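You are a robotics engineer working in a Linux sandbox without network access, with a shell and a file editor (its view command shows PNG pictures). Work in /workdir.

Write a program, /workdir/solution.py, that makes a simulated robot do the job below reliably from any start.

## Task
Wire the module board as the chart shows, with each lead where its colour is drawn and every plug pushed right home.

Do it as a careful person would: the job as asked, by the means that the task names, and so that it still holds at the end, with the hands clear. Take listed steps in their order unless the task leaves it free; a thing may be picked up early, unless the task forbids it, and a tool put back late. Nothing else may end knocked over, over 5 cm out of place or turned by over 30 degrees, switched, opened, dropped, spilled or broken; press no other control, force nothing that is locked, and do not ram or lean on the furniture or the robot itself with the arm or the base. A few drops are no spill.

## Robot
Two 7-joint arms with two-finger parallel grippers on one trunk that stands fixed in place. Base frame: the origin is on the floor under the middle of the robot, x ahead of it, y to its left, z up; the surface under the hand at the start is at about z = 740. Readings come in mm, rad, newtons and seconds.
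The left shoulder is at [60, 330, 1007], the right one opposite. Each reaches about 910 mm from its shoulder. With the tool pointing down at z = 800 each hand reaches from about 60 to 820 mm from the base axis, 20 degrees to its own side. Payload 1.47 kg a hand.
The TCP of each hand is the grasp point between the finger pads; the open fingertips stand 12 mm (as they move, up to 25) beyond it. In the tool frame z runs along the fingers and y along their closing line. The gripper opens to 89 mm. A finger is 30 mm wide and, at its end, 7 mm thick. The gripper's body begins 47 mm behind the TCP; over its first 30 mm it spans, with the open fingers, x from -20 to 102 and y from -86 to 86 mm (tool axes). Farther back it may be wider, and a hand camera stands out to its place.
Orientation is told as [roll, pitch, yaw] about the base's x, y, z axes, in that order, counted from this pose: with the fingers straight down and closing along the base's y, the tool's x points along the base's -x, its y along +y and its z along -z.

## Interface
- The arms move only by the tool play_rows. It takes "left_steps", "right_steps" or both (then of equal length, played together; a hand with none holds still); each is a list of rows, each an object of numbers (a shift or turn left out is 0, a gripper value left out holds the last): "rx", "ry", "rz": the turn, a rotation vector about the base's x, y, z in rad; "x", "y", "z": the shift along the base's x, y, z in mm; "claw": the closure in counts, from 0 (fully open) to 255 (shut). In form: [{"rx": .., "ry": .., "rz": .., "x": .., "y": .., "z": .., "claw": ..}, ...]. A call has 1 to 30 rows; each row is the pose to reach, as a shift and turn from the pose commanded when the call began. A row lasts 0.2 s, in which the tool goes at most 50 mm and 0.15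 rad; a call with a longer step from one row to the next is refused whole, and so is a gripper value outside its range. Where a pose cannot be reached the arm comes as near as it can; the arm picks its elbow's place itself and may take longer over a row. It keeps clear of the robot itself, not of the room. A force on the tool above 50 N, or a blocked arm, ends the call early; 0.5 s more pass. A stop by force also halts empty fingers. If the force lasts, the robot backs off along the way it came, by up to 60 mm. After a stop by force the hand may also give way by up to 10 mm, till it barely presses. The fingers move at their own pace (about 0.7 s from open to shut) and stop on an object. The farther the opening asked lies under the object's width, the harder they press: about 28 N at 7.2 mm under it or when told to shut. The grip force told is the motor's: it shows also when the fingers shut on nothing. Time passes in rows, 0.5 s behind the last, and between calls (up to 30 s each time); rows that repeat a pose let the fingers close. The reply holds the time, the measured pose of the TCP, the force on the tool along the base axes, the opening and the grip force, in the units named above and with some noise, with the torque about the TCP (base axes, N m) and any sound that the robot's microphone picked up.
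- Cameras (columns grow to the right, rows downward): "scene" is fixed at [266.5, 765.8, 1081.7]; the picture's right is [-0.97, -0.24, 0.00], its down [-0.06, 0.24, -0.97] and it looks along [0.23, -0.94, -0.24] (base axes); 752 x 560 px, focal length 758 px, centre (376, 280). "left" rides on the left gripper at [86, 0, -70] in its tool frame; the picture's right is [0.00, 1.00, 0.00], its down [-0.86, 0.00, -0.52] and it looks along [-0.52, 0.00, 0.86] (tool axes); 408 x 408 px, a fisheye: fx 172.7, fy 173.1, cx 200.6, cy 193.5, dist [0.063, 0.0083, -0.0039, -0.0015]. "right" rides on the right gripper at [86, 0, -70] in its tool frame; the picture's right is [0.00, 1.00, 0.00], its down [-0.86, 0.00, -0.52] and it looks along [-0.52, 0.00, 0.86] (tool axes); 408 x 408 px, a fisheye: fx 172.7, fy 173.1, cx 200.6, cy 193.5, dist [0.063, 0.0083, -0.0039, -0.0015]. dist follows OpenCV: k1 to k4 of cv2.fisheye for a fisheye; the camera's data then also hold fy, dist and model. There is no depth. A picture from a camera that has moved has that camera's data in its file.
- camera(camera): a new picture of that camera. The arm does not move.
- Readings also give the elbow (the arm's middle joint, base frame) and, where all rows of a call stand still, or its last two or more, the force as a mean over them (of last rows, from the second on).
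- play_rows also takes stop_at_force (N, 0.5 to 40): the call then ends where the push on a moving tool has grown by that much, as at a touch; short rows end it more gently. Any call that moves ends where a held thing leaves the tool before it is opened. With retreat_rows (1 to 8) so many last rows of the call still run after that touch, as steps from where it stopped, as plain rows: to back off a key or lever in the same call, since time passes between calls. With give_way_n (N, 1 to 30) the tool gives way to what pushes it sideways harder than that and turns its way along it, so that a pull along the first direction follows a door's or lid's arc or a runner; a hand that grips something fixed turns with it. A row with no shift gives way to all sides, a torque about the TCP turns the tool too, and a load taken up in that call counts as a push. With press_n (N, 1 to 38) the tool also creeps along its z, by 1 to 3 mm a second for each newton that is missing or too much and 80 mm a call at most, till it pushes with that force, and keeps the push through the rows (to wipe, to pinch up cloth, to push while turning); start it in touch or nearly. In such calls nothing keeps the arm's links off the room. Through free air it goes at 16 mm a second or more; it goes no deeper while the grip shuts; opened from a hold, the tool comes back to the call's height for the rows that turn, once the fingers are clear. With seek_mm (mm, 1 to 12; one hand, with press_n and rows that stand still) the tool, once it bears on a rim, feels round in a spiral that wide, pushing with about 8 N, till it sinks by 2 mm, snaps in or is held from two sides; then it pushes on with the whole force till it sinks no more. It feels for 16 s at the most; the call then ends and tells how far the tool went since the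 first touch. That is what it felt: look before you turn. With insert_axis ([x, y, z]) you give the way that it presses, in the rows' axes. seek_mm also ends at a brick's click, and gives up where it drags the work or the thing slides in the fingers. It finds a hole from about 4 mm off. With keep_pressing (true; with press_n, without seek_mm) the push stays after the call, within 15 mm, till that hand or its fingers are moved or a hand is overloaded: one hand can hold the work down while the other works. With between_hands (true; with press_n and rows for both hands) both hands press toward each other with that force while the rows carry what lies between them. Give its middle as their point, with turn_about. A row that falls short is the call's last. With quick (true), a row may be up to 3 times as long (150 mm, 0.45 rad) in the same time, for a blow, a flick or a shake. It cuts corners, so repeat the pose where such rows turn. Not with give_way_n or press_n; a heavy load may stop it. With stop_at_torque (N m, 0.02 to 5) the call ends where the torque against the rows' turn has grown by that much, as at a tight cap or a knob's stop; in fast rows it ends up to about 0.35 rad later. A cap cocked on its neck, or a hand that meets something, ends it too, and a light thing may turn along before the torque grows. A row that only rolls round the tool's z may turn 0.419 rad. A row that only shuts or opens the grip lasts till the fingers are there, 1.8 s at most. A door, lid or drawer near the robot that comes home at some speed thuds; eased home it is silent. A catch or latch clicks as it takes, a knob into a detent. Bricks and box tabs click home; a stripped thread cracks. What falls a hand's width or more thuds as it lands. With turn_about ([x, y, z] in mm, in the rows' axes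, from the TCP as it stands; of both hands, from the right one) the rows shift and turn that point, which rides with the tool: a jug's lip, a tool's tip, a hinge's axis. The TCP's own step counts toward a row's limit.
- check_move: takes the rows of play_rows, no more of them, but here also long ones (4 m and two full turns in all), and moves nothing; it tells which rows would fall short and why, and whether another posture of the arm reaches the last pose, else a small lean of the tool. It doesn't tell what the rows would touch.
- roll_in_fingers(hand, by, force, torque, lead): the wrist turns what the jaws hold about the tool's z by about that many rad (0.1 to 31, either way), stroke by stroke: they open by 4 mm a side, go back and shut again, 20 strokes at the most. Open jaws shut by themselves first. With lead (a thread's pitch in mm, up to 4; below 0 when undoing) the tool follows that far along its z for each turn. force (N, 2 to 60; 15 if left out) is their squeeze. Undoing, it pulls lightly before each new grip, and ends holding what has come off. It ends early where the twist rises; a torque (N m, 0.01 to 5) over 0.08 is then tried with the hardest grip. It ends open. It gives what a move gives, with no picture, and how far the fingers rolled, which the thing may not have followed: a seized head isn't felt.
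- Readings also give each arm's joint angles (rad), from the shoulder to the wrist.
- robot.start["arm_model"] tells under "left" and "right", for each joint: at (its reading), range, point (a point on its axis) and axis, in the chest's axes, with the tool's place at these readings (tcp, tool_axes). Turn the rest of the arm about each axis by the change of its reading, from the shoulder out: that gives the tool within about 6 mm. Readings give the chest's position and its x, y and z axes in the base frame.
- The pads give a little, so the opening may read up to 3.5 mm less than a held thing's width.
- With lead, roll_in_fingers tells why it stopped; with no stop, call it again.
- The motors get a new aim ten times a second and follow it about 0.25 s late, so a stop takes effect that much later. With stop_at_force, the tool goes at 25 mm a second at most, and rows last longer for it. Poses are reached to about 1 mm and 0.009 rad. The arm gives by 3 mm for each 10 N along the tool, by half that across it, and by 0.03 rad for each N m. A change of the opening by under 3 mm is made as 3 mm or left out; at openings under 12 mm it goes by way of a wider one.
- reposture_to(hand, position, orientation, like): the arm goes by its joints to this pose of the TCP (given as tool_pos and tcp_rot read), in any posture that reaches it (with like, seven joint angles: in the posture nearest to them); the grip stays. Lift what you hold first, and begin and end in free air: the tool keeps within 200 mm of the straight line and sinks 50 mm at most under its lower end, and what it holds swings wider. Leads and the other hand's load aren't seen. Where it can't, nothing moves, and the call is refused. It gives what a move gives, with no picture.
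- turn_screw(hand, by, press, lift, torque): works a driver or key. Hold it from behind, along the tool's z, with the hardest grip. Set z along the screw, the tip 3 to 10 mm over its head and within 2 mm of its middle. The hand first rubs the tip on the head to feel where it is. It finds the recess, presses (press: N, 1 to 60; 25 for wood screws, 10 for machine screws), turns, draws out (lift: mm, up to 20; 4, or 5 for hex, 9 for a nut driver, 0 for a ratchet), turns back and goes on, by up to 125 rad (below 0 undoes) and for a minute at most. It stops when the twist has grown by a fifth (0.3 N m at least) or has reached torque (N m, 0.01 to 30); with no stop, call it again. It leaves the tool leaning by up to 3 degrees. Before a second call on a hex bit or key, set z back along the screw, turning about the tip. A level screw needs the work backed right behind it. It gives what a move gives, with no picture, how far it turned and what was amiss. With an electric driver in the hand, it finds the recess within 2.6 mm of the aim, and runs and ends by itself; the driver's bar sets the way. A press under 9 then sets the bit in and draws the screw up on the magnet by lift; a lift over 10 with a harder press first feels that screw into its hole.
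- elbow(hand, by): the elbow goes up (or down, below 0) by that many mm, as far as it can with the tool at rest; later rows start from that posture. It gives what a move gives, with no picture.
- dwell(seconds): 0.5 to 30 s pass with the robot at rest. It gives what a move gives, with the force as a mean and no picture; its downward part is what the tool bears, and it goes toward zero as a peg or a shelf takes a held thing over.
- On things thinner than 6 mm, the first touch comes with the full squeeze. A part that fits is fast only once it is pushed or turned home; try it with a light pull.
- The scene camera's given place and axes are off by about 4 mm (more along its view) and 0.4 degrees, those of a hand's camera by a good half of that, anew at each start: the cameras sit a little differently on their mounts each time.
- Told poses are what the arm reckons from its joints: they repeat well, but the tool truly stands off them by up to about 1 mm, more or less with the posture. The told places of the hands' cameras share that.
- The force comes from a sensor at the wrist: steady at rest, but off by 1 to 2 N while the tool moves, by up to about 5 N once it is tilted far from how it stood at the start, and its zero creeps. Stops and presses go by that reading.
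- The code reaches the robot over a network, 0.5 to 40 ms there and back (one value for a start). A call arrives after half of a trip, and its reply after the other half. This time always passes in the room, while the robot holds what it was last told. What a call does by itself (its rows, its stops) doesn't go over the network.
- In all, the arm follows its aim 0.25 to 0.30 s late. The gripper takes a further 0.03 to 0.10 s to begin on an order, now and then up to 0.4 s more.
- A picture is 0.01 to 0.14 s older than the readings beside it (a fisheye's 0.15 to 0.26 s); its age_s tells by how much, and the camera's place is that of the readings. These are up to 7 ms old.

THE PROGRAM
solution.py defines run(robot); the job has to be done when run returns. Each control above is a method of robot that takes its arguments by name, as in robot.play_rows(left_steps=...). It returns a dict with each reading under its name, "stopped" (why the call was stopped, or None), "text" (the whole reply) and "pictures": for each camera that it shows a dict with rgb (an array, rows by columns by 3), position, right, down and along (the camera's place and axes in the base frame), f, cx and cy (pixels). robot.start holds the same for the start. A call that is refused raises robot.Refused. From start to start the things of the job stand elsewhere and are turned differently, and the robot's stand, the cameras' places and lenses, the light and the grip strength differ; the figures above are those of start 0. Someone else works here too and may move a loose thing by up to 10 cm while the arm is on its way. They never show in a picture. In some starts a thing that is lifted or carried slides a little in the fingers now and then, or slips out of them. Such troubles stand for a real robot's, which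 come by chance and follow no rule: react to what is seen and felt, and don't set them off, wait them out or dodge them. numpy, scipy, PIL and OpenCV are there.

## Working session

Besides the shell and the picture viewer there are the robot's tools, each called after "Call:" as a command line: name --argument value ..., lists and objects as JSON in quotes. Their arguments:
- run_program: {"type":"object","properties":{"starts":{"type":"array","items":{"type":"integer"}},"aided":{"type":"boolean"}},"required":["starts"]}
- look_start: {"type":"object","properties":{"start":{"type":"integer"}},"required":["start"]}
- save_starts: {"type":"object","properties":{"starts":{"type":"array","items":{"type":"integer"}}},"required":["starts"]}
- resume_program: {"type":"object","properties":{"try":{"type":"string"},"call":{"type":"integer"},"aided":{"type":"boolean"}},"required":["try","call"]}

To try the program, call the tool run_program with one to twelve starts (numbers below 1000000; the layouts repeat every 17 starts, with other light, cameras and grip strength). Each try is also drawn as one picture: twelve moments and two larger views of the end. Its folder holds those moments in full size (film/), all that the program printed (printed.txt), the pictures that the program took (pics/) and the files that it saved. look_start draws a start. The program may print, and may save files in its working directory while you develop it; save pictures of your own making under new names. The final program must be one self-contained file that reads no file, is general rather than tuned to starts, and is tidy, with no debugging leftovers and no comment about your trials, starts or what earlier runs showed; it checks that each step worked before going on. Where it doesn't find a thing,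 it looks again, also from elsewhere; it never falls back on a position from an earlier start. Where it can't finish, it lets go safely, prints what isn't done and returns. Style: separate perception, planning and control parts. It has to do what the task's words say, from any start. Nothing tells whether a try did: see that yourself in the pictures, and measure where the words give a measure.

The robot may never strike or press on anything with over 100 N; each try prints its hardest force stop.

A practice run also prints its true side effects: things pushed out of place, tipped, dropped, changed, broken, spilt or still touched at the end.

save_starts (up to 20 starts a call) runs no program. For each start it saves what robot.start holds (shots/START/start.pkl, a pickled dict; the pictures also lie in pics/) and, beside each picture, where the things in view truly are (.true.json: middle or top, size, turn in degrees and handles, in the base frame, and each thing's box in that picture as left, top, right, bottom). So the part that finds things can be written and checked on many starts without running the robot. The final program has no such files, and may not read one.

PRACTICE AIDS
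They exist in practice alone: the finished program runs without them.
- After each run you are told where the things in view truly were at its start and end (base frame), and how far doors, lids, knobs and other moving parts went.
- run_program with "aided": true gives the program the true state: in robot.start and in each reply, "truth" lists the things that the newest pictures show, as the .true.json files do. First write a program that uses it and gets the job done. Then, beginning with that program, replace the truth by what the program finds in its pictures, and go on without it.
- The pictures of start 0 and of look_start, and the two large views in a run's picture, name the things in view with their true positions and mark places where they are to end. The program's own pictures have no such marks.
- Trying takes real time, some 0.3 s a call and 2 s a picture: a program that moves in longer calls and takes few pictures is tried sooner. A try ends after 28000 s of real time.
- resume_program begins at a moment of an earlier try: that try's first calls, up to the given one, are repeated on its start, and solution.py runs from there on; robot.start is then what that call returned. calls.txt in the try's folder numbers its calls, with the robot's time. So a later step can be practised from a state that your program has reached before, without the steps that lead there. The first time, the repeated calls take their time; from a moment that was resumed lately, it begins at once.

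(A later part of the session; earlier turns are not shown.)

```bash
cd /workdir && ls && wc -l src/*.py && cat src/p1.py
```

```text
ba0.py
build.py
cam0.py
e1.py
e2.py
e3.py
e4.py
e5.py
lib0.py
log.txt
mont.py
pics
runs
shots
sm.sh
sol.py
solution.py
src
start0
t.py
t1.py
t2.py
t3.py
t4.py
v
vw.py
   53 src/dbg.py
  173 src/p1.py
  393 src/p2.py
  320 src/p3.py
  101 src/p4.py
  235 src/p5.py
 1275 total
"""Wire a module board as its chart shows, with every plug pushed home.

The hand cameras are calibrated on the board's sockets and the wiring is read off the chart.
Each plug is then taken where it lies, stood on its nose and pressed in till it clicks.
Lengths are in mm and angles in rad; a pose is a 4 x 4 matrix in the base frame.
"""
import itertools
from collections import Counter
from dataclasses import dataclass, field, replace
from functools import lru_cache

import cv2
import numpy as np
from scipy.optimize import least_squares
from scipy.spatial.transform import Rotation

# ======================================================================================
# Shapes and geometry
# ======================================================================================

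COLOURS = ("red", "yellow", "green", "blue", "black")
SIDES = {"left": 1, "right": -1}
DEG = np.pi / 180
UP = np.array([0.0, 0.0, 1.0])
FINGERS_DOWN = np.diag([-1.0, 1.0, -1.0])
BENCH_HEIGHT = 740.0

# A plug's frame has its origin in the middle and x toward the nose.
TIP, FRONT, REAR, TAIL = 28.0, 12.0, -18.0, -28.0
BODY_HALF, NOSE_RADIUS, CORD_RADIUS = 7.0, 4.0, 2.0
CORD_LENGTH = 300.0

# The board's frame has its origin amid the row of sockets, x toward the chart and z up.
SOCKETS = np.array([[0.0, (2 - i // 2) * 98 + (-24 if i % 2 else 24), 0.0] for i in range(10)])
RING_RADIUS = 11.0
BENCH = -36.0
MODULES = np.array([[-26.0, -243.0, BENCH], [84.0, 243.0, -1.0]])
BASE_PLATE = np.array([[-31.0, -265.0, BENCH], [90.0, 265.0, BENCH + 4]])
RAISED_PARTS = np.array([[42.0, -230.0, BENCH], [86.0, 230.0, 32.0]])
WORK_ZONE = np.array([[-330.0, -480.0, BENCH], [75.0, 450.0, 90.0]])

FINGER_END, FINGER_HALF_WIDTH = 25.0, 15.0


def unit(vectors):
    vectors = np.asarray(vectors, float)
    return vectors / (np.linalg.norm(vectors, axis=-1, keepdims=True) + 1e-12)


def wrap(angle):
    return (angle + np.pi) % (2 * np.pi) - np.pi


def rotation(vector):
    return cv2.Rodrigues(np.array(vector, float))[0]


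def rotation_vector(matrix):
    return Rotation.from_matrix(matrix).as_rotvec()


def make_pose(position, axes=np.eye(3)):
    pose = np.eye(4)
    pose[:3, :3], pose[:3, 3] = axes, position
    return pose


def aimed(position, heading, pitch=0.0, roll=0.0):
    """The pose whose x axis has this heading and dips by this pitch."""
    axes = rotation([0, 0, heading]) @ rotation([0, pitch, 0]) @ rotation([roll, 0, 0])
    return make_pose(position, axes)


def heading_of(pose):
    return np.arctan2(pose[1, 0], pose[0, 0])


def pitch_of(pose):
    return -np.arcsin(np.clip(pose[2, 0], -1, 1))


def shifted(pose, shift):
    return make_pose(pose[:3, 3] + shift, pose[:3, :3])


def carried(pose, points):
    """Points given in a pose's frame, in the outer frame."""
    return np.asarray(points, float) @ pose[:3, :3].T + pose[:3, 3]


def within(pose, points):
    """Points of the outer frame, in a pose's frame."""
    return (np.asarray(points, float) - pose[:3, 3]) @ pose[:3, :3]


def distance(a, b):
    return np.linalg.norm(np.asarray(a, float) - b, axis=-1)


def box_distance(points, box):
    """Signed distance of points from a box given by its two corners."""
    beyond = np.maximum(box[0] - points, points - box[1])
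    return np.linalg.norm(np.maximum(beyond, 0), axis=-1) + np.minimum(beyond.max(axis=-1), 0)


def prism(corners, y_from, y_to, step=11.0):
    """A grid of points that fills a four-cornered (x, z) outline drawn out along y."""
    a, b, c, d = np.array(corners, float)
    u, v, w = np.meshgrid(*(np.linspace(0, 1, int(np.ceil(length / step)) + 1)
                            for length in (distance(a, b), distance(a, d), abs(y_to - y_from))))
    u, v, w = u.reshape(-1, 1), v.reshape(-1, 1), w.ravel()
    flat = (1 - v) * ((1 - u) * a + u * b) + v * ((1 - u) * d + u * c)
    return np.column_stack([flat[:, 0], y_from + w * (y_to - y_from), flat[:, 1]])


def block(x_from, x_to, y_from, y_to, z_from, z_to, step=11.0):
    corners = [(x_from, z_from), (x_to, z_from), (x_to, z_to), (x_from, z_to)]
    return prism(corners, y_from, y_to, step)


@lru_cache(maxsize=None)
def hand_parts(gap):
    """The convex parts of a hand at this opening, as points in the tool frame."""
    inner, wide = gap / 2, FINGER_HALF_WIDTH
    finger = [block(-wide, wide, inner, inner + 7, 17, FINGER_END, 5),
              block(-wide, wide, inner, inner + 13, -12, 17, 8),
              block(-13, 13, inner, inner + 22, -28, -12),
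              block(-10, 10, 4, inner + 51, -50, -28)]
    return finger + [part * [1, -1, 1] for part in finger] + [
        block(-25, 35, -54, 54, -150, -47, 18),
        block(-56, -30, -15, 15, -118, -80, 15),
        prism([(74, -73), (95, -62), (111, -84), (91, -96)], -12, 12),
        prism([(35, -112), (88, -82), (93, -91), (40, -122)], -5, 5)]


def circle(x, radius, count=8):
    angles = np.arange(count) * 2 * np.pi / count
    return np.column_stack([np.full(count, x), radius * np.cos(angles), radius * np.sin(angles)])


def rounded_square(x, half, corner):
    flat = half - corner
    return np.array([(x, a * y, b * z) for y, z in ((half, flat), (flat, half))
                     for a in (-1, 1) for b in (-1, 1)])


PLUG_PARTS = (np.vstack([rounded_square(x, BODY_HALF, 1.5) for x in (REAR, FRONT)]),
              np.vstack([circle(FRONT, NOSE_RADIUS), circle(TIP, NOSE_RADIUS)]),
              np.vstack([circle(REAR, NOSE_RADIUS), circle(TAIL, 2.5)]),
              np.vstack([circle(TAIL, CORD_RADIUS), circle(TAIL - 9, CORD_RADIUS)]))


@dataclass(eq=False)
class Plug:
    colour: str
    pose: np.ndarray
    match: float = 1.0

    @property
    def middle(self):
        return self.pose[:3, 3]

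    @property
    def axis(self):
        return self.pose[:3, 0]


class Unfinished(Exception):
    """The job cannot be carried on."""


class Setback(Exception):
    """A step went wrong in a way that a new attempt may mend."""
```

```bash
cd /workdir && cat src/p2.py
```

```text
# ======================================================================================
# Perception
# ======================================================================================

def sample(image, pixels):
    """The image's values at these (column, row) places; zero outside it."""
    flat = pixels.reshape(-1, 2).astype(np.float32)
    padded = np.resize(flat, (-(-len(flat) // 1024), 1024, 2))
    values = cv2.remap(image, padded, None, cv2.INTER_LINEAR, borderValue=0)
    depth = image.shape[2:]
    return values.reshape(-1, *depth)[:len(flat)].reshape(pixels.shape[:-1] + depth)


def smoothstep(values, low, high):
    return np.clip((values - low) / (high - low), 0, 1).astype(np.float32)


def colour_evidence(rgb, colour, span):
    """How surely each white-balanced pixel has this colour; span is the widest black thing."""
    red, green, blue = cv2.split(rgb)
    value = np.maximum(np.maximum(red, green), blue) + 6
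    if colour == "black":
        kernel = np.ones((span | 1, span | 1), np.uint8)
        surround = cv2.morphologyEx(cv2.blur(value, (3, 3)), cv2.MORPH_CLOSE, kernel)
        chroma = (value - 6 - np.minimum(np.minimum(red, green), blue)) / (value + 20)
        return smoothstep(value / surround, 0.68, 0.42) * smoothstep(chroma, 0.34, 0.22)
    lead, low, high = {"red": (red - np.maximum(green, blue), 0.24, 0.52),
                       "yellow": (np.minimum(red, green) - blue, 0.22, 0.48),
                       "green": (green - np.maximum(red, blue), 0.05, 0.27),
                       "blue": (blue - np.maximum(red, green), 0.08, 0.36)}[colour]
    return smoothstep(lead / value, low, high)


class View:
    """A picture, the camera that took it, and which of its pixels the robot leaves free."""

    def __init__(self, camera, picture, robot_parts=()):
        self.camera = camera
        self.rgb = np.asarray(picture["rgb"], np.float32)
        self.shape = self.rgb.shape[:2]
        self.told = make_pose(picture["position"],
                              np.array([picture[k] for k in ("right", "down", "along")]).T)
        self.pose = self.told
        self.focal = (picture["f"], picture.get("fy", picture["f"]))
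        self.centre = (picture["cx"], picture["cy"])
        self.fisheye = tuple(picture["dist"]) if picture.get("model") == "fisheye" else ()
        self.robot_parts = robot_parts

    def remount(self, error):
        """Correct the camera's told place by a shift and a turn in its own axes."""
        self.pose = self.told @ make_pose(error[:3], rotation(error[3:]))

    def project(self, points):
        local = within(self.pose, points)
        if not self.fisheye:
            return local[..., :2] / np.maximum(local[..., 2:], 1) * self.focal + self.centre
        radius = np.hypot(local[..., 0], local[..., 1]) + 1e-9
        angle = np.minimum(np.arctan2(radius, local[..., 2]), 1.7)
        scale = angle * np.polyval(self.fisheye[::-1] + (1,), angle * angle) / radius
        return local[..., :2] * scale[..., None] * self.focal + self.centre

    def pixel_size(self, point):
        return distance(point, self.pose[:3, 3]) / self.focal[0]

    def covered_by(self, parts, margin):
        """The pixels that convex parts cover, widened by a margin in pixels."""
        mask = np.zeros(self.shape, np.uint8)
        for points in parts:
            ahead = points[within(self.pose, points)[:, 2] > 12]
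            if len(ahead) > 2:
                outline = np.clip(self.project(ahead), -3000, 3000).round().astype(np.int32)
                cv2.fillConvexPoly(mask, cv2.convexHull(outline), 1)
        return cv2.dilate(mask, np.ones((2 * margin + 1,) * 2, np.uint8)) > 0

    def free_pixels(self):
        free = ~self.covered_by(self.robot_parts, 2)
        if self.fisheye:
            rows, columns = np.indices(self.shape)
            free &= np.hypot(columns - self.centre[0], rows - self.centre[1]) < 1.16 * self.focal[0]
        return free.astype(np.float32)

    def flattened(self, plane, xs, ys):
        """The picture laid onto a grid in a pose's x-y plane, and where that grid is in view."""
        x, y = np.meshgrid(xs, ys)
        pixels = self.project(carried(plane, np.dstack([x, y, np.zeros_like(x)])))
        return sample(self.rgb, pixels), sample(self.free_pixels(), pixels) > 0.9


# ---- The board and the cameras' mounts -----------------------------------------------

def find_rings(view, plane, xs, ys):
    """The middles of the dark or coloured socket rings that lie on a 1 mm grid in a plane."""
    flat, seen = view.flattened(plane, xs, ys)
    grey = flat.min(axis=2)
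    reach = int(RING_RADIUS) + 4
    radius = np.hypot(*np.mgrid[-reach:reach + 1, -reach:reach + 1])
    template = smoothstep(radius, RING_RADIUS - 1, RING_RADIUS + 1)
    band = ((radius > 6) & (radius < reach)).astype(np.float32)
    score = np.nan_to_num(cv2.matchTemplate(grey, template, cv2.TM_CCOEFF_NORMED, mask=band))
    score[np.abs(score) > 1.01] = 0
    peaks = (score == cv2.dilate(score, np.ones((21, 21), np.uint8))) & (score > 0.85)
    middles = []
    for j, i in np.argwhere(peaks[1:-1, 1:-1]) + 1:
        window = np.s_[j:j + 2 * reach + 1, i:i + 2 * reach + 1]
        if seen[window][band > 0].all() and grey[window].std() > 0.2 * grey[window].mean():
            di, dj = (0.5 * (a - c) / min(a - 2 * b + c, -1e-6)
                      for a, b, c in (score[j, i - 1:i + 2], score[j - 1:j + 2, i]))
            middles.append([xs[i + reach] + di, ys[j + reach] + dj, 0])
    return carried(plane, np.reshape(middles, (-1, 3)))


def find_board(views):
    """The board's rough pose, or None unless both ends of the socket row are certain."""
    plane = make_pose([0, 0, BENCH_HEIGHT - BENCH])
    rings = np.vstack([find_rings(view, plane, np.arange(430.0, 880), np.arange(-520.0, 520))
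                       for view in views])
    guesses = []
    for ring, socket, heading in itertools.product(rings, SOCKETS, np.arange(-20, 21) * DEG):
        board = aimed(ring - rotation([0, 0, heading]) @ socket, heading)
        misses = distance(carried(board, SOCKETS)[:, None], rings).min(axis=1)
        if max(misses[0], misses[-1]) < 20:
            guesses.append((np.maximum(0, 1 - misses / 25).sum(), board))
    score, board = max(guesses, key=lambda guess: guess[0], default=(0, None))
    return board if score > 5 else None


def sight_sockets(view, board):
    """Which sockets a view shows, and at which pixels."""
    rings = find_rings(view, board, np.arange(-40.0, 41), np.arange(-265.0, 266))
    misses = distance(rings[:, None], carried(board, SOCKETS))
    near = misses.min(axis=1) < 18
    return misses.argmin(axis=1)[near], view.project(rings[near])


def calibrate(views, board, height_spread):
    """The board's exact pose and each camera's mount error, from the sockets in many views."""
    cameras = sorted({view.camera for view in views})
    spread = np.r_[50, 50, height_spread, 0.3, np.tile([3, 3, 3, 0.008, 0.008, 0.008], len(cameras))]
    guess = np.r_[board[:3, 3], heading_of(board), np.zeros(6 * len(cameras))]

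    def unpack(scaled):
        values = guess + scaled * spread
        mounts = dict(zip(cameras, values[4:].reshape(-1, 6)))
        for view in views:
            view.remount(mounts[view.camera])
        return aimed(values[:3], values[3]), mounts

    def misses(scaled):
        sockets = carried(unpack(scaled)[0], SOCKETS)
        seen = [(view.project(sockets[numbers]) - pixels).ravel()
                for view, (numbers, pixels) in zip(views, sightings)]
        return np.concatenate(seen + [0.25 * scaled])

    scaled = np.zeros(len(guess))
    for _ in range(2):
        sightings = [sight_sockets(view, board) for view in views]
        fit = least_squares(misses, scaled, loss="soft_l1", f_scale=0.3)
        scaled = fit.x
        board, mounts = unpack(scaled)
    useful = Counter(view.camera for view, (numbers, _) in zip(views, sightings) if len(numbers) > 2)
    return board, mounts, useful, np.median(np.abs(fit.fun))


def white_of(views, board):
    """A camera's colour cast, from the board's neutral top."""
    spots = carried(board, [(x, y + 16 * side, 0) for _, y, _ in SOCKETS
                            for side in (-1, 1) for x in (-14, 8)])
    colours = []
    for view in views:
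        pixels = view.project(spots)
        colours.append(sample(view.rgb, pixels)[sample(view.free_pixels(), pixels) > 0.9])
    colours = np.vstack(colours)
    bright = colours[colours.sum(axis=1) >= np.median(colours.sum(axis=1))]
    return np.median(bright / bright.mean(axis=1, keepdims=True), axis=0).astype(np.float32)


# ---- The chart -----------------------------------------------------------------------

def read_chart(view, board, white):
    """The colours of the chart's ten socket dots from left to right, or None."""
    sheet = board @ aimed([130, 0, BENCH], 0, -64 * DEG)
    flat, seen = view.flattened(sheet, np.arange(40.0, 400), np.arange(520.0, -520, -1))
    dots = []
    for colour in COLOURS:
        blobs = cv2.GaussianBlur(colour_evidence(flat / white, colour, 31) * seen, None, 3)
        peaks = (blobs == cv2.dilate(blobs, np.ones((15, 15), np.uint8))) & (blobs > 0.65)
        dots += [(blobs[j, i], colour, (j, i)) for j, i in np.argwhere(peaks)]
    dots = sorted(sorted(dots, reverse=True)[:60], key=lambda dot: dot[2][0])
    places = np.array([dot[2] for dot in dots], float)
    rows = []
    for first, last in itertools.combinations(range(len(dots)), 2):
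        length, along = distance(places[last], places[first]), unit(places[last] - places[first])
        if not 200 < length < 520 or along[0] < 0.9:
            continue
        offsets = places[first:last + 1] - places[first]
        members = first + np.flatnonzero(np.abs(offsets @ [along[1], -along[0]]) < 4)
        colours = [dots[k][1] for k in members]
        if sorted(colours) == sorted(2 * COLOURS):
            steps = np.diff(places[members] @ along) + 1e-6
            if np.abs(np.log(np.abs(steps[1:] / steps[:-1]))).max() < 0.3:
                rows.append((sum(dots[k][0] for k in members), tuple(colours)))
    return max(rows)[1] if rows else None


# ---- The plugs -----------------------------------------------------------------------

@lru_cache(maxsize=None)
def board_marks(colour):
    """The parts of the board that could pass for a plug of this colour, in the board's frame."""
    edges = np.linspace(MODULES[0, 1], MODULES[1, 1], 11)
    marks = [circle(0, RING_RADIUS + 1, 12)[:, ::-1] + socket for socket in SOCKETS]
    marks += [block(*RAISED_PARTS[:, 0], a, b, 0, RAISED_PARTS[1, 2], 50)
              for a, b in zip(edges, edges[1:])]
    if colour in ("black", "blue"):
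        marks += [block(BASE_PLATE[0, 0], MODULES[0, 0], a, b, BENCH, -2, 50)
                  for a, b in zip(edges, edges[1:])]
        marks += [block(*MODULES[:, 0], y - 2, y + 2, -3 if abs(y) < 200 else BENCH, -2, 50)
                  for y in edges[::2]]
    return marks


class Sight:
    """What one view shows of one colour, and where the view can tell."""

    def __init__(self, view, colour, white, board, ignore=()):
        self.view = view
        span = 17 if not view.fisheye else 13
        nearness = 450 / view.pixel_size(carried(board, [-100, 0, BENCH])) / view.focal[0]
        self.value = colour_evidence(view.rgb / white, colour, int(span * max(2.0, 1.6 * nearness)))
        marks = [carried(board, mark) for mark in board_marks(colour)]
        marks += [carried(plug.pose, part) for plug in ignore for part in PLUG_PARTS]
        self.known = view.free_pixels() * ~view.covered_by(marks, 1)
        self.both = np.dstack([self.value * self.known, self.known])

    def at(self, points):
        """Evidence (times its certainty) and certainty at points in space."""
        return np.moveaxis(sample(self.both, self.view.project(points)), -1, 0)

    def weight(self, point):
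        """How exactly this view places a thing at this point, per mm."""
        mount_error = 0.5 if self.view.fisheye else 1.5
        return 1 / np.hypot(mount_error, 0.5 * self.view.pixel_size(point))


def likely_middles(sights, board):
    """Points that look like the inside of a plug's body from every view that shows them."""
    step = 3.0
    x, y = np.meshgrid(*(np.arange(low, high, step) for low, high in WORK_ZONE.T[:2]))
    found = []
    for height in BENCH + BODY_HALF + np.array([0, 6, 13, 20, 28, 36, 45, 55, 67, 80]):
        points = carried(board, np.dstack([x, y, np.full_like(x, height)]))
        shown = np.array([[cv2.GaussianBlur(layer, None, 3.5 / step) for layer in sight.at(points)]
                          for sight in sights])
        lacking = (shown[:, 1] - shown[:, 0]).max(axis=0)
        score = shown[:, 0].sum(axis=0) / (shown[:, 1].sum(axis=0) + 0.3) - 0.5 * lacking
        clear = box_distance(within(board, points), MODULES) > BODY_HALF - 3
        good = clear & (score > 0.36) & (score > cv2.dilate(score, np.ones((5, 5), np.uint8)) - 0.08)
        found.append(np.column_stack([points[good], score[good] - 0.002 * (height - BENCH)]))
    found = np.vstack(found)
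    return found[np.argsort(-found[:, 3])[:260], :3]


# Probes on and around a plug: along its axis, across it, and whether the plug is there.
PROBES = np.array([(s, across, 1) for s in (-14, -3, 8) for across in (-4, 4)]
                  + [(s, 0, 1) for s in (-34, -24, 16, 20, 25)]
                  + [(s, side * across, -1) for side in (-1, 1)
                     for s, across in ((-27, 8), (-12, 13), (6, 13), (22, 9))]
                  + [(35, 0, -1), (39, 0, -1)], float)


def plug_guesses(sights, board):
    """Rough plug poses as (score, middle, heading, pitch), the best first."""
    middles = likely_middles(sights, board)
    if not len(middles):
        return []
    angles = np.array([(heading, pitch * DEG) for pitch in (-40, -20, 0, 20, 40, 60, 80)
                       for heading in np.arange(0, 360, 12 / np.cos(pitch * DEG)) * DEG])
    axes = Rotation.from_euler("ZY", angles).apply([1, 0, 0])
    total, weight = np.zeros((2, len(middles), len(axes)))
    for sight in sights:
        across = np.cross(axes, unit(middles - sight.view.pose[:3, 3])[:, None])
        points = (middles[:, None, None] + axes[:, None] * PROBES[:, :1]
                  + unit(across)[:, :, None] * PROBES[:, 1:2])
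        value, known = sight.at(points)
        trust = sight.weight(middles)[:, None] * np.linalg.norm(across, axis=-1)
        total += trust * ((2 * value - known) @ PROBES[:, 2])
        weight += trust * (0.7 * known.sum(axis=-1) + 0.3 * len(PROBES))
    height = within(board, middles)[:, 2:] - BENCH - BODY_HALF
    sunk = np.maximum(0, TIP * np.abs(axes[:, 2]) - 4 - height)
    score = total / weight - 0.02 * sunk - 0.001 * height - 0.05 * np.abs(axes[:, 2])
    best = score.argmax(axis=1)
    return sorted(((score[k, b], middles[k], *angles[b]) for k, b in enumerate(best)),
                  key=lambda guess: -guess[0])


def outline_distance(view, pose, pixels):
    """How many pixels outside a plug's outline these pixels are."""
    nearest = np.inf
    for part in PLUG_PARTS:
        corners = view.project(carried(pose, part))
        corners = corners[cv2.convexHull(corners.astype(np.float32), returnPoints=False).ravel()]
        outward = unit(np.roll(corners, -1, axis=0) - corners)[:, ::-1] * [1, -1]
        nearest = np.minimum(nearest, (pixels @ outward.T - (corners * outward).sum(axis=1)).max(axis=1))
    return nearest


class Patch:
    """The pixels of a sight around a plug, for comparing them with the plug's outline."""

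    def __init__(self, sight, pose):
        view = self.view = sight.view
        margin = 1.5 + 4 / view.pixel_size(pose[:3, 3])
        corners = view.project(carried(pose, np.vstack(PLUG_PARTS[:3])))
        low = np.clip(corners.min(axis=0) - margin, 0, view.shape[::-1]).astype(int)
        high = np.clip(corners.max(axis=0) + margin + 1, 0, view.shape[::-1]).astype(int)
        pixels = np.mgrid[low[0]:high[0], low[1]:high[1]].reshape(2, -1).T
        near = outline_distance(view, pose, pixels) < margin
        known = sight.known[pixels[:, 1], pixels[:, 0]] > 0
        self.pixels = pixels[near & known]
        self.value = sight.value[self.pixels[:, 1], self.pixels[:, 0]]
        self.shown = len(self.pixels) / max(1, near.sum())
        self.trust = sight.weight(pose[:3, 3])
        self.scale = 0.25 * view.pixel_size(pose[:3, 3]) ** 1.5 * self.trust

    def outline(self, pose):
        return 0.5 - 0.5 * np.tanh(outline_distance(self.view, pose, self.pixels) / 1.1)

    def misses(self, pose):
        return self.scale * (self.outline(pose) - self.value)

    def match(self, pose):
        outline = self.outline(pose)
        common = np.minimum(outline, self.value).sum()
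        return common / (outline.sum() + 0.5 * (self.value.sum() - common) + 1e-6)


def fit_outline(sights, pose_of, spread):
    """Fit pose_of(values) to the sights, each value being about zero within its spread."""
    values = np.zeros(len(spread))
    for _ in range(2):
        patches = [Patch(sight, pose_of(values)) for sight in sights]
        patches = [patch for patch in patches if patch.shown > 0.15]

        def misses(scaled):
            pose = pose_of(scaled * spread)
            return np.concatenate([patch.misses(pose) for patch in patches] + [scaled])

        values = spread * least_squares(misses, values / spread, diff_step=None, x_scale=1.0,
                                        ftol=2e-3, max_nfev=10).x
    pose = pose_of(values)
    trust = [patch.trust * patch.shown for patch in patches]
    match = np.dot(trust, [patch.match(pose) for patch in patches]) / (sum(trust) + 0.03)
    return pose, match


def fit_plug(sights, board, middle, heading, pitch):
    """The plug pose near a guess that fits the sights best, and how well it matches them."""
    pose, match = fit_outline(
        sights, lambda v: aimed(middle + v[:3], heading + v[3], pitch + v[4], v[5]),
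        np.array([8, 8, 4, 0.4, 0.2, 0.15]))
    resting = board[2, 3] + BENCH + BODY_HALF
    if pose[2, 3] - resting + 0.5 * TIP * abs(pose[2, 0]) < 3:
        start, heading = np.r_[pose[:2, 3], resting], heading_of(pose)
        pose, match = fit_outline(
            sights, lambda v: aimed(start + [v[0], v[1], 0], heading + v[2]), np.array([8, 8, 0.4]))
    return pose, match


def fit_either_way(colour, sights, board, middle, heading, pitch):
    """The better of the fits with the nose at the one end or at the other."""
    ahead = fit_plug(sights, board, middle, heading, pitch)
    pose = ahead[0]
    behind = fit_plug(sights, board, carried(pose, [FRONT + REAR, 0, 0]),
                      heading_of(pose) + np.pi, -pitch_of(pose))
    return Plug(colour, *max(ahead, behind, key=lambda fit: fit[1]))


def find_plugs(colour, sights, board, count):
    """Up to so many loose plugs of a colour, the surest first."""
    guesses, plugs = plug_guesses(sights, board), []
    for _ in range(count + 2):
        if not guesses or guesses[0][0] < 0.3 or sum(p.match > 0.75 for p in plugs) >= count:
            break
        _, middle, heading, pitch = guesses[0]
        plug = fit_either_way(colour, sights, board, middle, heading, pitch)
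        if plug.match > 0.55 and all(distance(plug.middle, p.middle) > 11 for p in plugs):
            plugs.append(plug)
        taken = np.array([[REAR - 4, -10, -14], [FRONT + 6, 10, 14]])
        guesses = [guess for guess in guesses if distance(guess[1], middle) > 8
                   and box_distance(within(plug.pose, guess[1]), taken) > 0]
    return sorted(plugs, key=lambda plug: -plug.match)[:count]
```

```bash
cd /workdir && cat src/p3.py
```

```text
# ======================================================================================
# Planning
# ======================================================================================

OPEN, NARROW = 30.0, 22.0
HELD_GAP = 2 * BODY_HALF
LIFT = 45.0
HOVER = 110.0
NOSE_CLEARANCE = 14.0

# What the arms keep off, in the board's frame: the board, the chart and the bench's flanks.
KEEP_OFF = (MODULES, BASE_PLATE, RAISED_PARTS,
            np.array([[-330.0, -2000, -800], [2000, 2000, BENCH]]),
            np.array([[115.0, -450, BENCH], [2000, 450, 260]]),
            np.array([[-330.0, 440, BENCH], [2000, 2000, 40]]),
            np.array([[-2000.0, -2000, -800], [2000, -585, 2000]]))


class Arm:
    """One arm's kinematics."""

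    def __init__(self, start, side):
        model = start["arm_model"][side]
        chest = make_pose(start["chest position"], np.array(start["chest axes"]).T)
        self.side, self.sign = side, SIDES[side]
        self.rest = np.array(model["at"])
        self.low, self.high = np.array(model["range"]).T
        self.pivots = carried(chest, model["point"])
        self.axes = unit(np.array(model["axis"]) @ chest[:3, :3].T)
        tool_axes = Rotation.from_matrix(np.array(model["tool_axes"]).T).as_matrix()
        self.tool = chest @ make_pose(model["tcp"], tool_axes)

    def forward(self, joints):
        """The tool's pose and the joints' pivots and axes in a posture."""
        turn, shift = np.eye(3), np.zeros(3)
        pivots, axes = np.empty((2, 7, 3))
        for i, angle in enumerate(joints - self.rest):
            pivots[i], axes[i] = turn @ self.pivots[i] + shift, turn @ self.axes[i]
            turn = turn @ rotation(angle * self.axes[i])
            shift = pivots[i] - turn @ self.pivots[i]
        return make_pose(shift, turn) @ self.tool, pivots, axes

    def cramp(self, joints, margin):
        """By how much each joint is nearer to its limits than the margin."""
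        return joints - np.clip(joints, self.low + margin, self.high - margin)

    def solve(self, tool, seed):
        """A posture near the seed that reaches a pose with the elbow up and in, or None."""
        joints = np.array(seed, float)
        for _ in range(30):
            reached, pivots, axes = self.forward(joints)
            miss = np.r_[tool[:3, 3] - reached[:3, 3],
                         200 * cv2.Rodrigues(tool[:3, :3] @ reached[:3, :3].T)[0].ravel()]
            cramp = self.cramp(joints, 0.35)
            outboard = max(0, self.sign * (pivots[3, 1] - pivots[0, 1]) - 20)
            elbow = self.sign * np.cross(axes, pivots[3] - pivots)[:, 1] * (np.arange(7) < 3)
            rows = np.vstack([np.cross(axes, reached[:3, 3] - pivots).T, 200 * axes.T,
                              0.05 * elbow * (outboard > 0), 2.5 * np.eye(7)[2],
                              np.diag(12.0 * (cramp != 0)), 1.5 * np.eye(7)])
            wanted = np.r_[miss, -0.05 * outboard, -2.5 * joints[2], -12 * cramp, 1.5 * (seed - joints)]
            step = np.linalg.solve(rows.T @ rows + 4 * np.eye(7), rows.T @ wanted)
            size = np.abs(step).max()
            if size < 0.02:
                reachable = np.linalg.norm(miss) < 6 and not self.cramp(joints, 0.1).any()
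                return joints + step if reachable else None
            joints = joints + step * min(1, 0.4 / size)
        return None

    def postures(self, tool):
        """The elbow-up postures that reach a pose, one for each way round of the wrist."""
        wrist = carried(tool, [0, 0, -250]) - self.pivots[0]
        base = -self.sign * np.arctan2(wrist[1], wrist[0])
        found = []
        for twist in (0.0, -2.0, 2.0):
            seed = np.array([base, 0.3, 0, 2.0, twist, 0.5, 0])
            reached, _, axes = self.forward(seed)
            roll = rotation_vector(tool[:3, :3] @ reached[:3, :3].T) @ axes[6]
            for roll in [roll] + [roll - 2 * np.pi * np.sign(roll)] * int(abs(roll) > 2.3):
                joints = self.solve(tool, np.r_[seed[:6], np.clip(roll, -2.7, 2.7)])
                if joints is not None and all(np.abs(joints - other).max() > 1 for other in found):
                    found.append(joints)
        return found

    def balls(self, joints):
        """Middles and radii of balls that enclose the arm from its elbow to the hand."""
        tool, pivots, _ = self.forward(joints)
        forearm = np.linspace(pivots[3], pivots[4], 6)
        wrist = carried(tool, [[0, 0, -250], [0, 0, -205], [0, 0, -160]])
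        return np.vstack([forearm, wrist]), np.array([65, 65, 60, 55, 55, 55, 55, 48, 45.0])


@lru_cache(maxsize=None)
def hand_points(gap):
    return np.vstack(hand_parts(gap))


def plug_clearance(points, plugs):
    """How far the nearest of these points is from the nearest of these plugs."""
    body = np.array([[REAR, -BODY_HALF, -BODY_HALF], [FRONT, BODY_HALF, BODY_HALF]])
    shaft = np.array([[TAIL, -NOSE_RADIUS, -NOSE_RADIUS], [TIP, NOSE_RADIUS, NOSE_RADIUS]])
    nearest = 100.0
    for plug in plugs:
        local = within(plug.pose, points)
        local = local[np.abs(local).max(axis=1) < 70]
        if len(local):
            nearest = min(nearest, box_distance(local, body).min(), box_distance(local, shaft).min())
    return nearest


@dataclass
class Bench:
    """What is known of the work: the board, the wiring asked for and where the plugs are."""
    board: np.ndarray
    wiring: tuple = ()
    seated: dict = field(default_factory=dict)
    loose: list = field(default_factory=list)

    def socket(self, number):
        return carried(self.board, SOCKETS[number])

    def open_sockets(self, colour):
        return [n for n, c in enumerate(self.wiring) if c == colour and n not in self.seated]

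    def other_end(self, plug):
        """Where the other plug of this plug's lead is, or None."""
        return next((other for other in [*self.seated.values(), *self.loose]
                     if other.colour == plug.colour and other is not plug), None)

    def clearance(self, points, radii=0.0):
        """How far points, or balls around them, are from all that is fixed."""
        local = within(self.board, points)
        fixed = min((box_distance(local, box) - radii).min() for box in KEEP_OFF)
        return min(fixed, plug_clearance(points, self.seated.values()) - np.max(radii))


def arm_clearance(bench, arm, joints, obstacles):
    """How far an arm's links are from the bench and from other balls."""
    middles, radii = arm.balls(joints)
    apart = distance(middles[:, None], obstacles[0]) - radii[:, None] - obstacles[1]
    local = within(bench.board, middles)
    return min(apart.min() - 60, *((box_distance(local, box) - radii).min() for box in KEEP_OFF))


def viewpoint(board, x, y, height, heading, lean, camera_turn):
    """A tool pose over the bench; with a camera turn of 180 degrees the camera is on top."""
    axes = rotation([0, 0, heading * DEG]) @ rotation([0, -lean * DEG, 0]) @ FINGERS_DOWN
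    return board @ make_pose([x, y, BENCH + height], axes @ rotation([0, 0, camera_turn * DEG]))


def plan_transit(bench, arm, start, goal, obstacles):
    """Postures that lead the empty hand from one posture to another over everything."""
    cords = np.array([[-70.0, -250, BENCH], [60, 250, 110 if bench.seated else 0]])

    def room(joints):
        hand = carried(arm.forward(joints)[0], hand_points(OPEN)[::3])
        return min(bench.clearance(hand), box_distance(within(bench.board, hand), cords).min() + 25,
                   arm_clearance(bench, arm, joints, obstacles) + 25)

    def clear(a, b):
        needed = min(40, room(a) - 5, room(b) - 5)
        steps = int(np.abs(b - a).max() / 0.12) + 3
        return all(room(joints) > needed for joints in np.linspace(a, b, steps)[1:-1])

    def raised(joints, height):
        return arm.solve(shifted(arm.forward(joints)[0], [-0.3 * height, 0, height]), joints)

    for up, down in ((0, 0), (60, 0), (0, 60), (60, 60), (130, 60), (60, 130), (130, 130), (200, 200)):
        path = [start] + [raised(joints, height) for joints, height in ((start, up), (goal, down))
                          if height] + [goal]
        if all(joints is not None for joints in path) and all(map(clear, path, path[1:])):
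            return path[1:]
    return None


def grip_pose(lean):
    """The tool's pose in a plug's frame: leaning back over the cord, clear of the plug's front."""
    axes = rotation([0, -lean, 0]) @ FINGERS_DOWN
    corners = np.array([[x, 0, FINGER_END] for x in (-FINGER_HALF_WIDTH, FINGER_HALF_WIDTH)]) @ axes.T
    return make_pose([FRONT - 2 - corners[:, 0].max(), 0, 2 - BODY_HALF - corners[:, 2].min()], axes)


@dataclass(eq=False)
class Job:
    """One plug's way from where it lies into a socket, or to a better place if socket is None."""
    plug: Plug
    side: str
    lean: float
    opening: float
    socket: int
    goal: np.ndarray
    turn: float
    cost: float
    route: list = None

    @property
    def grip(self):
        return grip_pose(self.lean)

    @property
    def grasp(self):
        return level(self.plug.pose) @ self.grip


def level(pose):
    """A plug's pose without its roll, as the closing jaws leave it."""
    return aimed(pose[:3, 3], heading_of(pose), pitch_of(pose))


def carry_poses(bench, job):
    """The plug's poses from just lifted to just over its goal."""
    start, goal = level(job.plug.pose), job.goal
    first = within(bench.board, start[:3, 3] + LIFT * UP)
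    last = within(bench.board, goal[:3, 3])
    turned = np.array([min(first[0], STAGE_X), (first[1] + last[1]) / 2, max(first[2], STAGE_Z)])
    turn = rotation_vector(goal[:3, :3] @ start[:3, :3].T)
    if abs(job.turn) > np.pi:
        turn -= 2 * np.pi * unit(turn)
    steps = max(3, int(np.ceil(np.linalg.norm(turn) / 0.75)))
    poses = [make_pose(carried(bench.board, first + (turned - first) * min(1, 1.5 * t)),
                       rotation(turn * t) @ start[:3, :3]) for t in np.linspace(0, 1, steps + 1)]
    if job.socket is not None:
        poses.append(make_pose(carried(bench.board, [-55, last[1], 62]), goal[:3, :3]))
        return poses + [shifted(goal, (TIP - FRONT + NOSE_CLEARANCE) * UP)]
    return poses + [shifted(goal, 25 * UP)]


STAGE_X, STAGE_Z = -150.0, 45.0


def rehearse(bench, arm, job, obstacles):
    """The job with its route (tool poses and postures from grasp to goal) and full cost, or None."""
    tools = [pose @ job.grip for pose in [level(job.plug.pose), *carry_poses(bench, job), job.goal]]
    if min(bench.clearance(carried(tool, hand_points(HELD_GAP))) for tool in tools[1:-1]) < 6:
        return None
    best = None
    for joints in arm.postures(tools[-1]):
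        route, strain = [], []
        for tool in tools[::-1]:
            before, joints = joints, arm.solve(tool, joints)
            if joints is None or np.abs(joints - before).max() > 1.3:
                break
            room = arm_clearance(bench, arm, joints, obstacles)
            if room < 5:
                break
            route.insert(0, (tool, joints))
            strain.append(8 * np.sum(arm.cramp(joints, 0.6) ** 2) + max(0, 40 - room) / 15
                          + 1.2 * joints[2] ** 2 + np.abs(joints - before).max() ** 2)
        else:
            cost = job.cost + np.mean(strain) + (strain[0] + strain[-1]) / 2
            hover = arm.solve(shifted(tools[0], HOVER * UP), route[1][1])
            if hover is not None and (best is None or cost < best.cost):
                best = replace(job, route=route, cost=cost)
    return best


def grasp_cost(bench, plug, lean, opening):
    """How awkward it is to take a plug like this, or None if the hand would hit something."""
    grasp = level(plug.pose) @ grip_pose(lean)
    others = [other for other in bench.loose if other is not plug]
    hand = carried(grasp, hand_points(opening))
    swept = np.vstack([hand + height * UP for height in (3, 20, 40)])
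    fixed, loose = bench.clearance(swept), plug_clearance(swept, others)
    if fixed < 2.5 or loose < -1:
        return None
    return max(0, 4.5 - fixed) + max(0, 4 - loose) + (opening < OPEN)


def insertion_jobs(bench, plug):
    """The ways to take a plug straight to a socket, with what they cost before rehearsal."""
    other = bench.other_end(plug)
    anchored = other in bench.seated.values()
    board_heading = heading_of(bench.board)
    tail = wrap(heading_of(plug.pose) + np.pi - board_heading)
    if other is not None:
        toward = within(bench.board, other.middle) - within(bench.board, plug.middle)
        bearing = np.arctan2(toward[1], toward[0])
        tail = bearing + wrap(tail - bearing)
    leans = {30 * DEG: 0.0, 22 * DEG: 0.6, 36 * DEG: 0.9, 14 * DEG: 1.5}
    grasps = [(lean, opening, leans[lean] + cost) for lean in leans for opening in (OPEN, NARROW)
              for cost in [grasp_cost(bench, plug, lean, opening)] if cost is not None]
    for socket, facing in itertools.product(bench.open_sockets(plug.colour),
                                            np.array([0, 15, -15, 30, -30]) * DEG):
        goal = aimed(bench.socket(socket) + FRONT * UP, board_heading + facing + np.pi, np.pi / 2)
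        dragging = 0 if anchored or other is None else distance(other.middle, goal[:3, 3]) / 80
        for lean, opening, cost in grasps:
            hand = carried(goal @ grip_pose(lean), hand_points(OPEN))
            room = min(bench.clearance(hand + 6 * UP),
                       plug_clearance(hand, [p for p in bench.loose if p is not plug]) + 3)
            if room < 3:
                continue
            cost += max(0, 8 - room) / 2 + abs(facing) + dragging
            for turn, twisting in ((facing - tail, 0), (facing - tail + 2 * np.pi * np.sign(tail), 4)):
                if abs(turn) < 235 * DEG and abs(abs(turn) - np.pi) > 0.01:
                    for side, sign in SIDES.items():
                        reaching = max(0, -sign * (goal[1, 3] + plug.middle[1]) / 2) / 150
                        yield Job(plug, side, lean, opening, socket, goal, turn,
                                  cost + twisting + abs(turn) / 2 + reaching)


def cheapest(bench, arms, jobs, obstacles):
    """The cheapest of these jobs that passes its rehearsal, or None."""
    best = None
    for job in sorted(jobs, key=lambda job: job.cost)[:100]:
        if best is not None and job.cost > best.cost - 0.8:
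            break
        job = rehearse(bench, arms[job.side], job, obstacles[job.side])
        if job is not None and (best is None or job.cost < best.cost):
            best = job
    return best


def park_pose(side):
    return viewpoint(np.eye(4), 400, SIDES[side] * 340, 1100 - BENCH, 0, 20, 180)


@lru_cache(maxsize=None)
def park_balls(arm):
    return arm.balls(arm.postures(park_pose(arm.side))[0])
```

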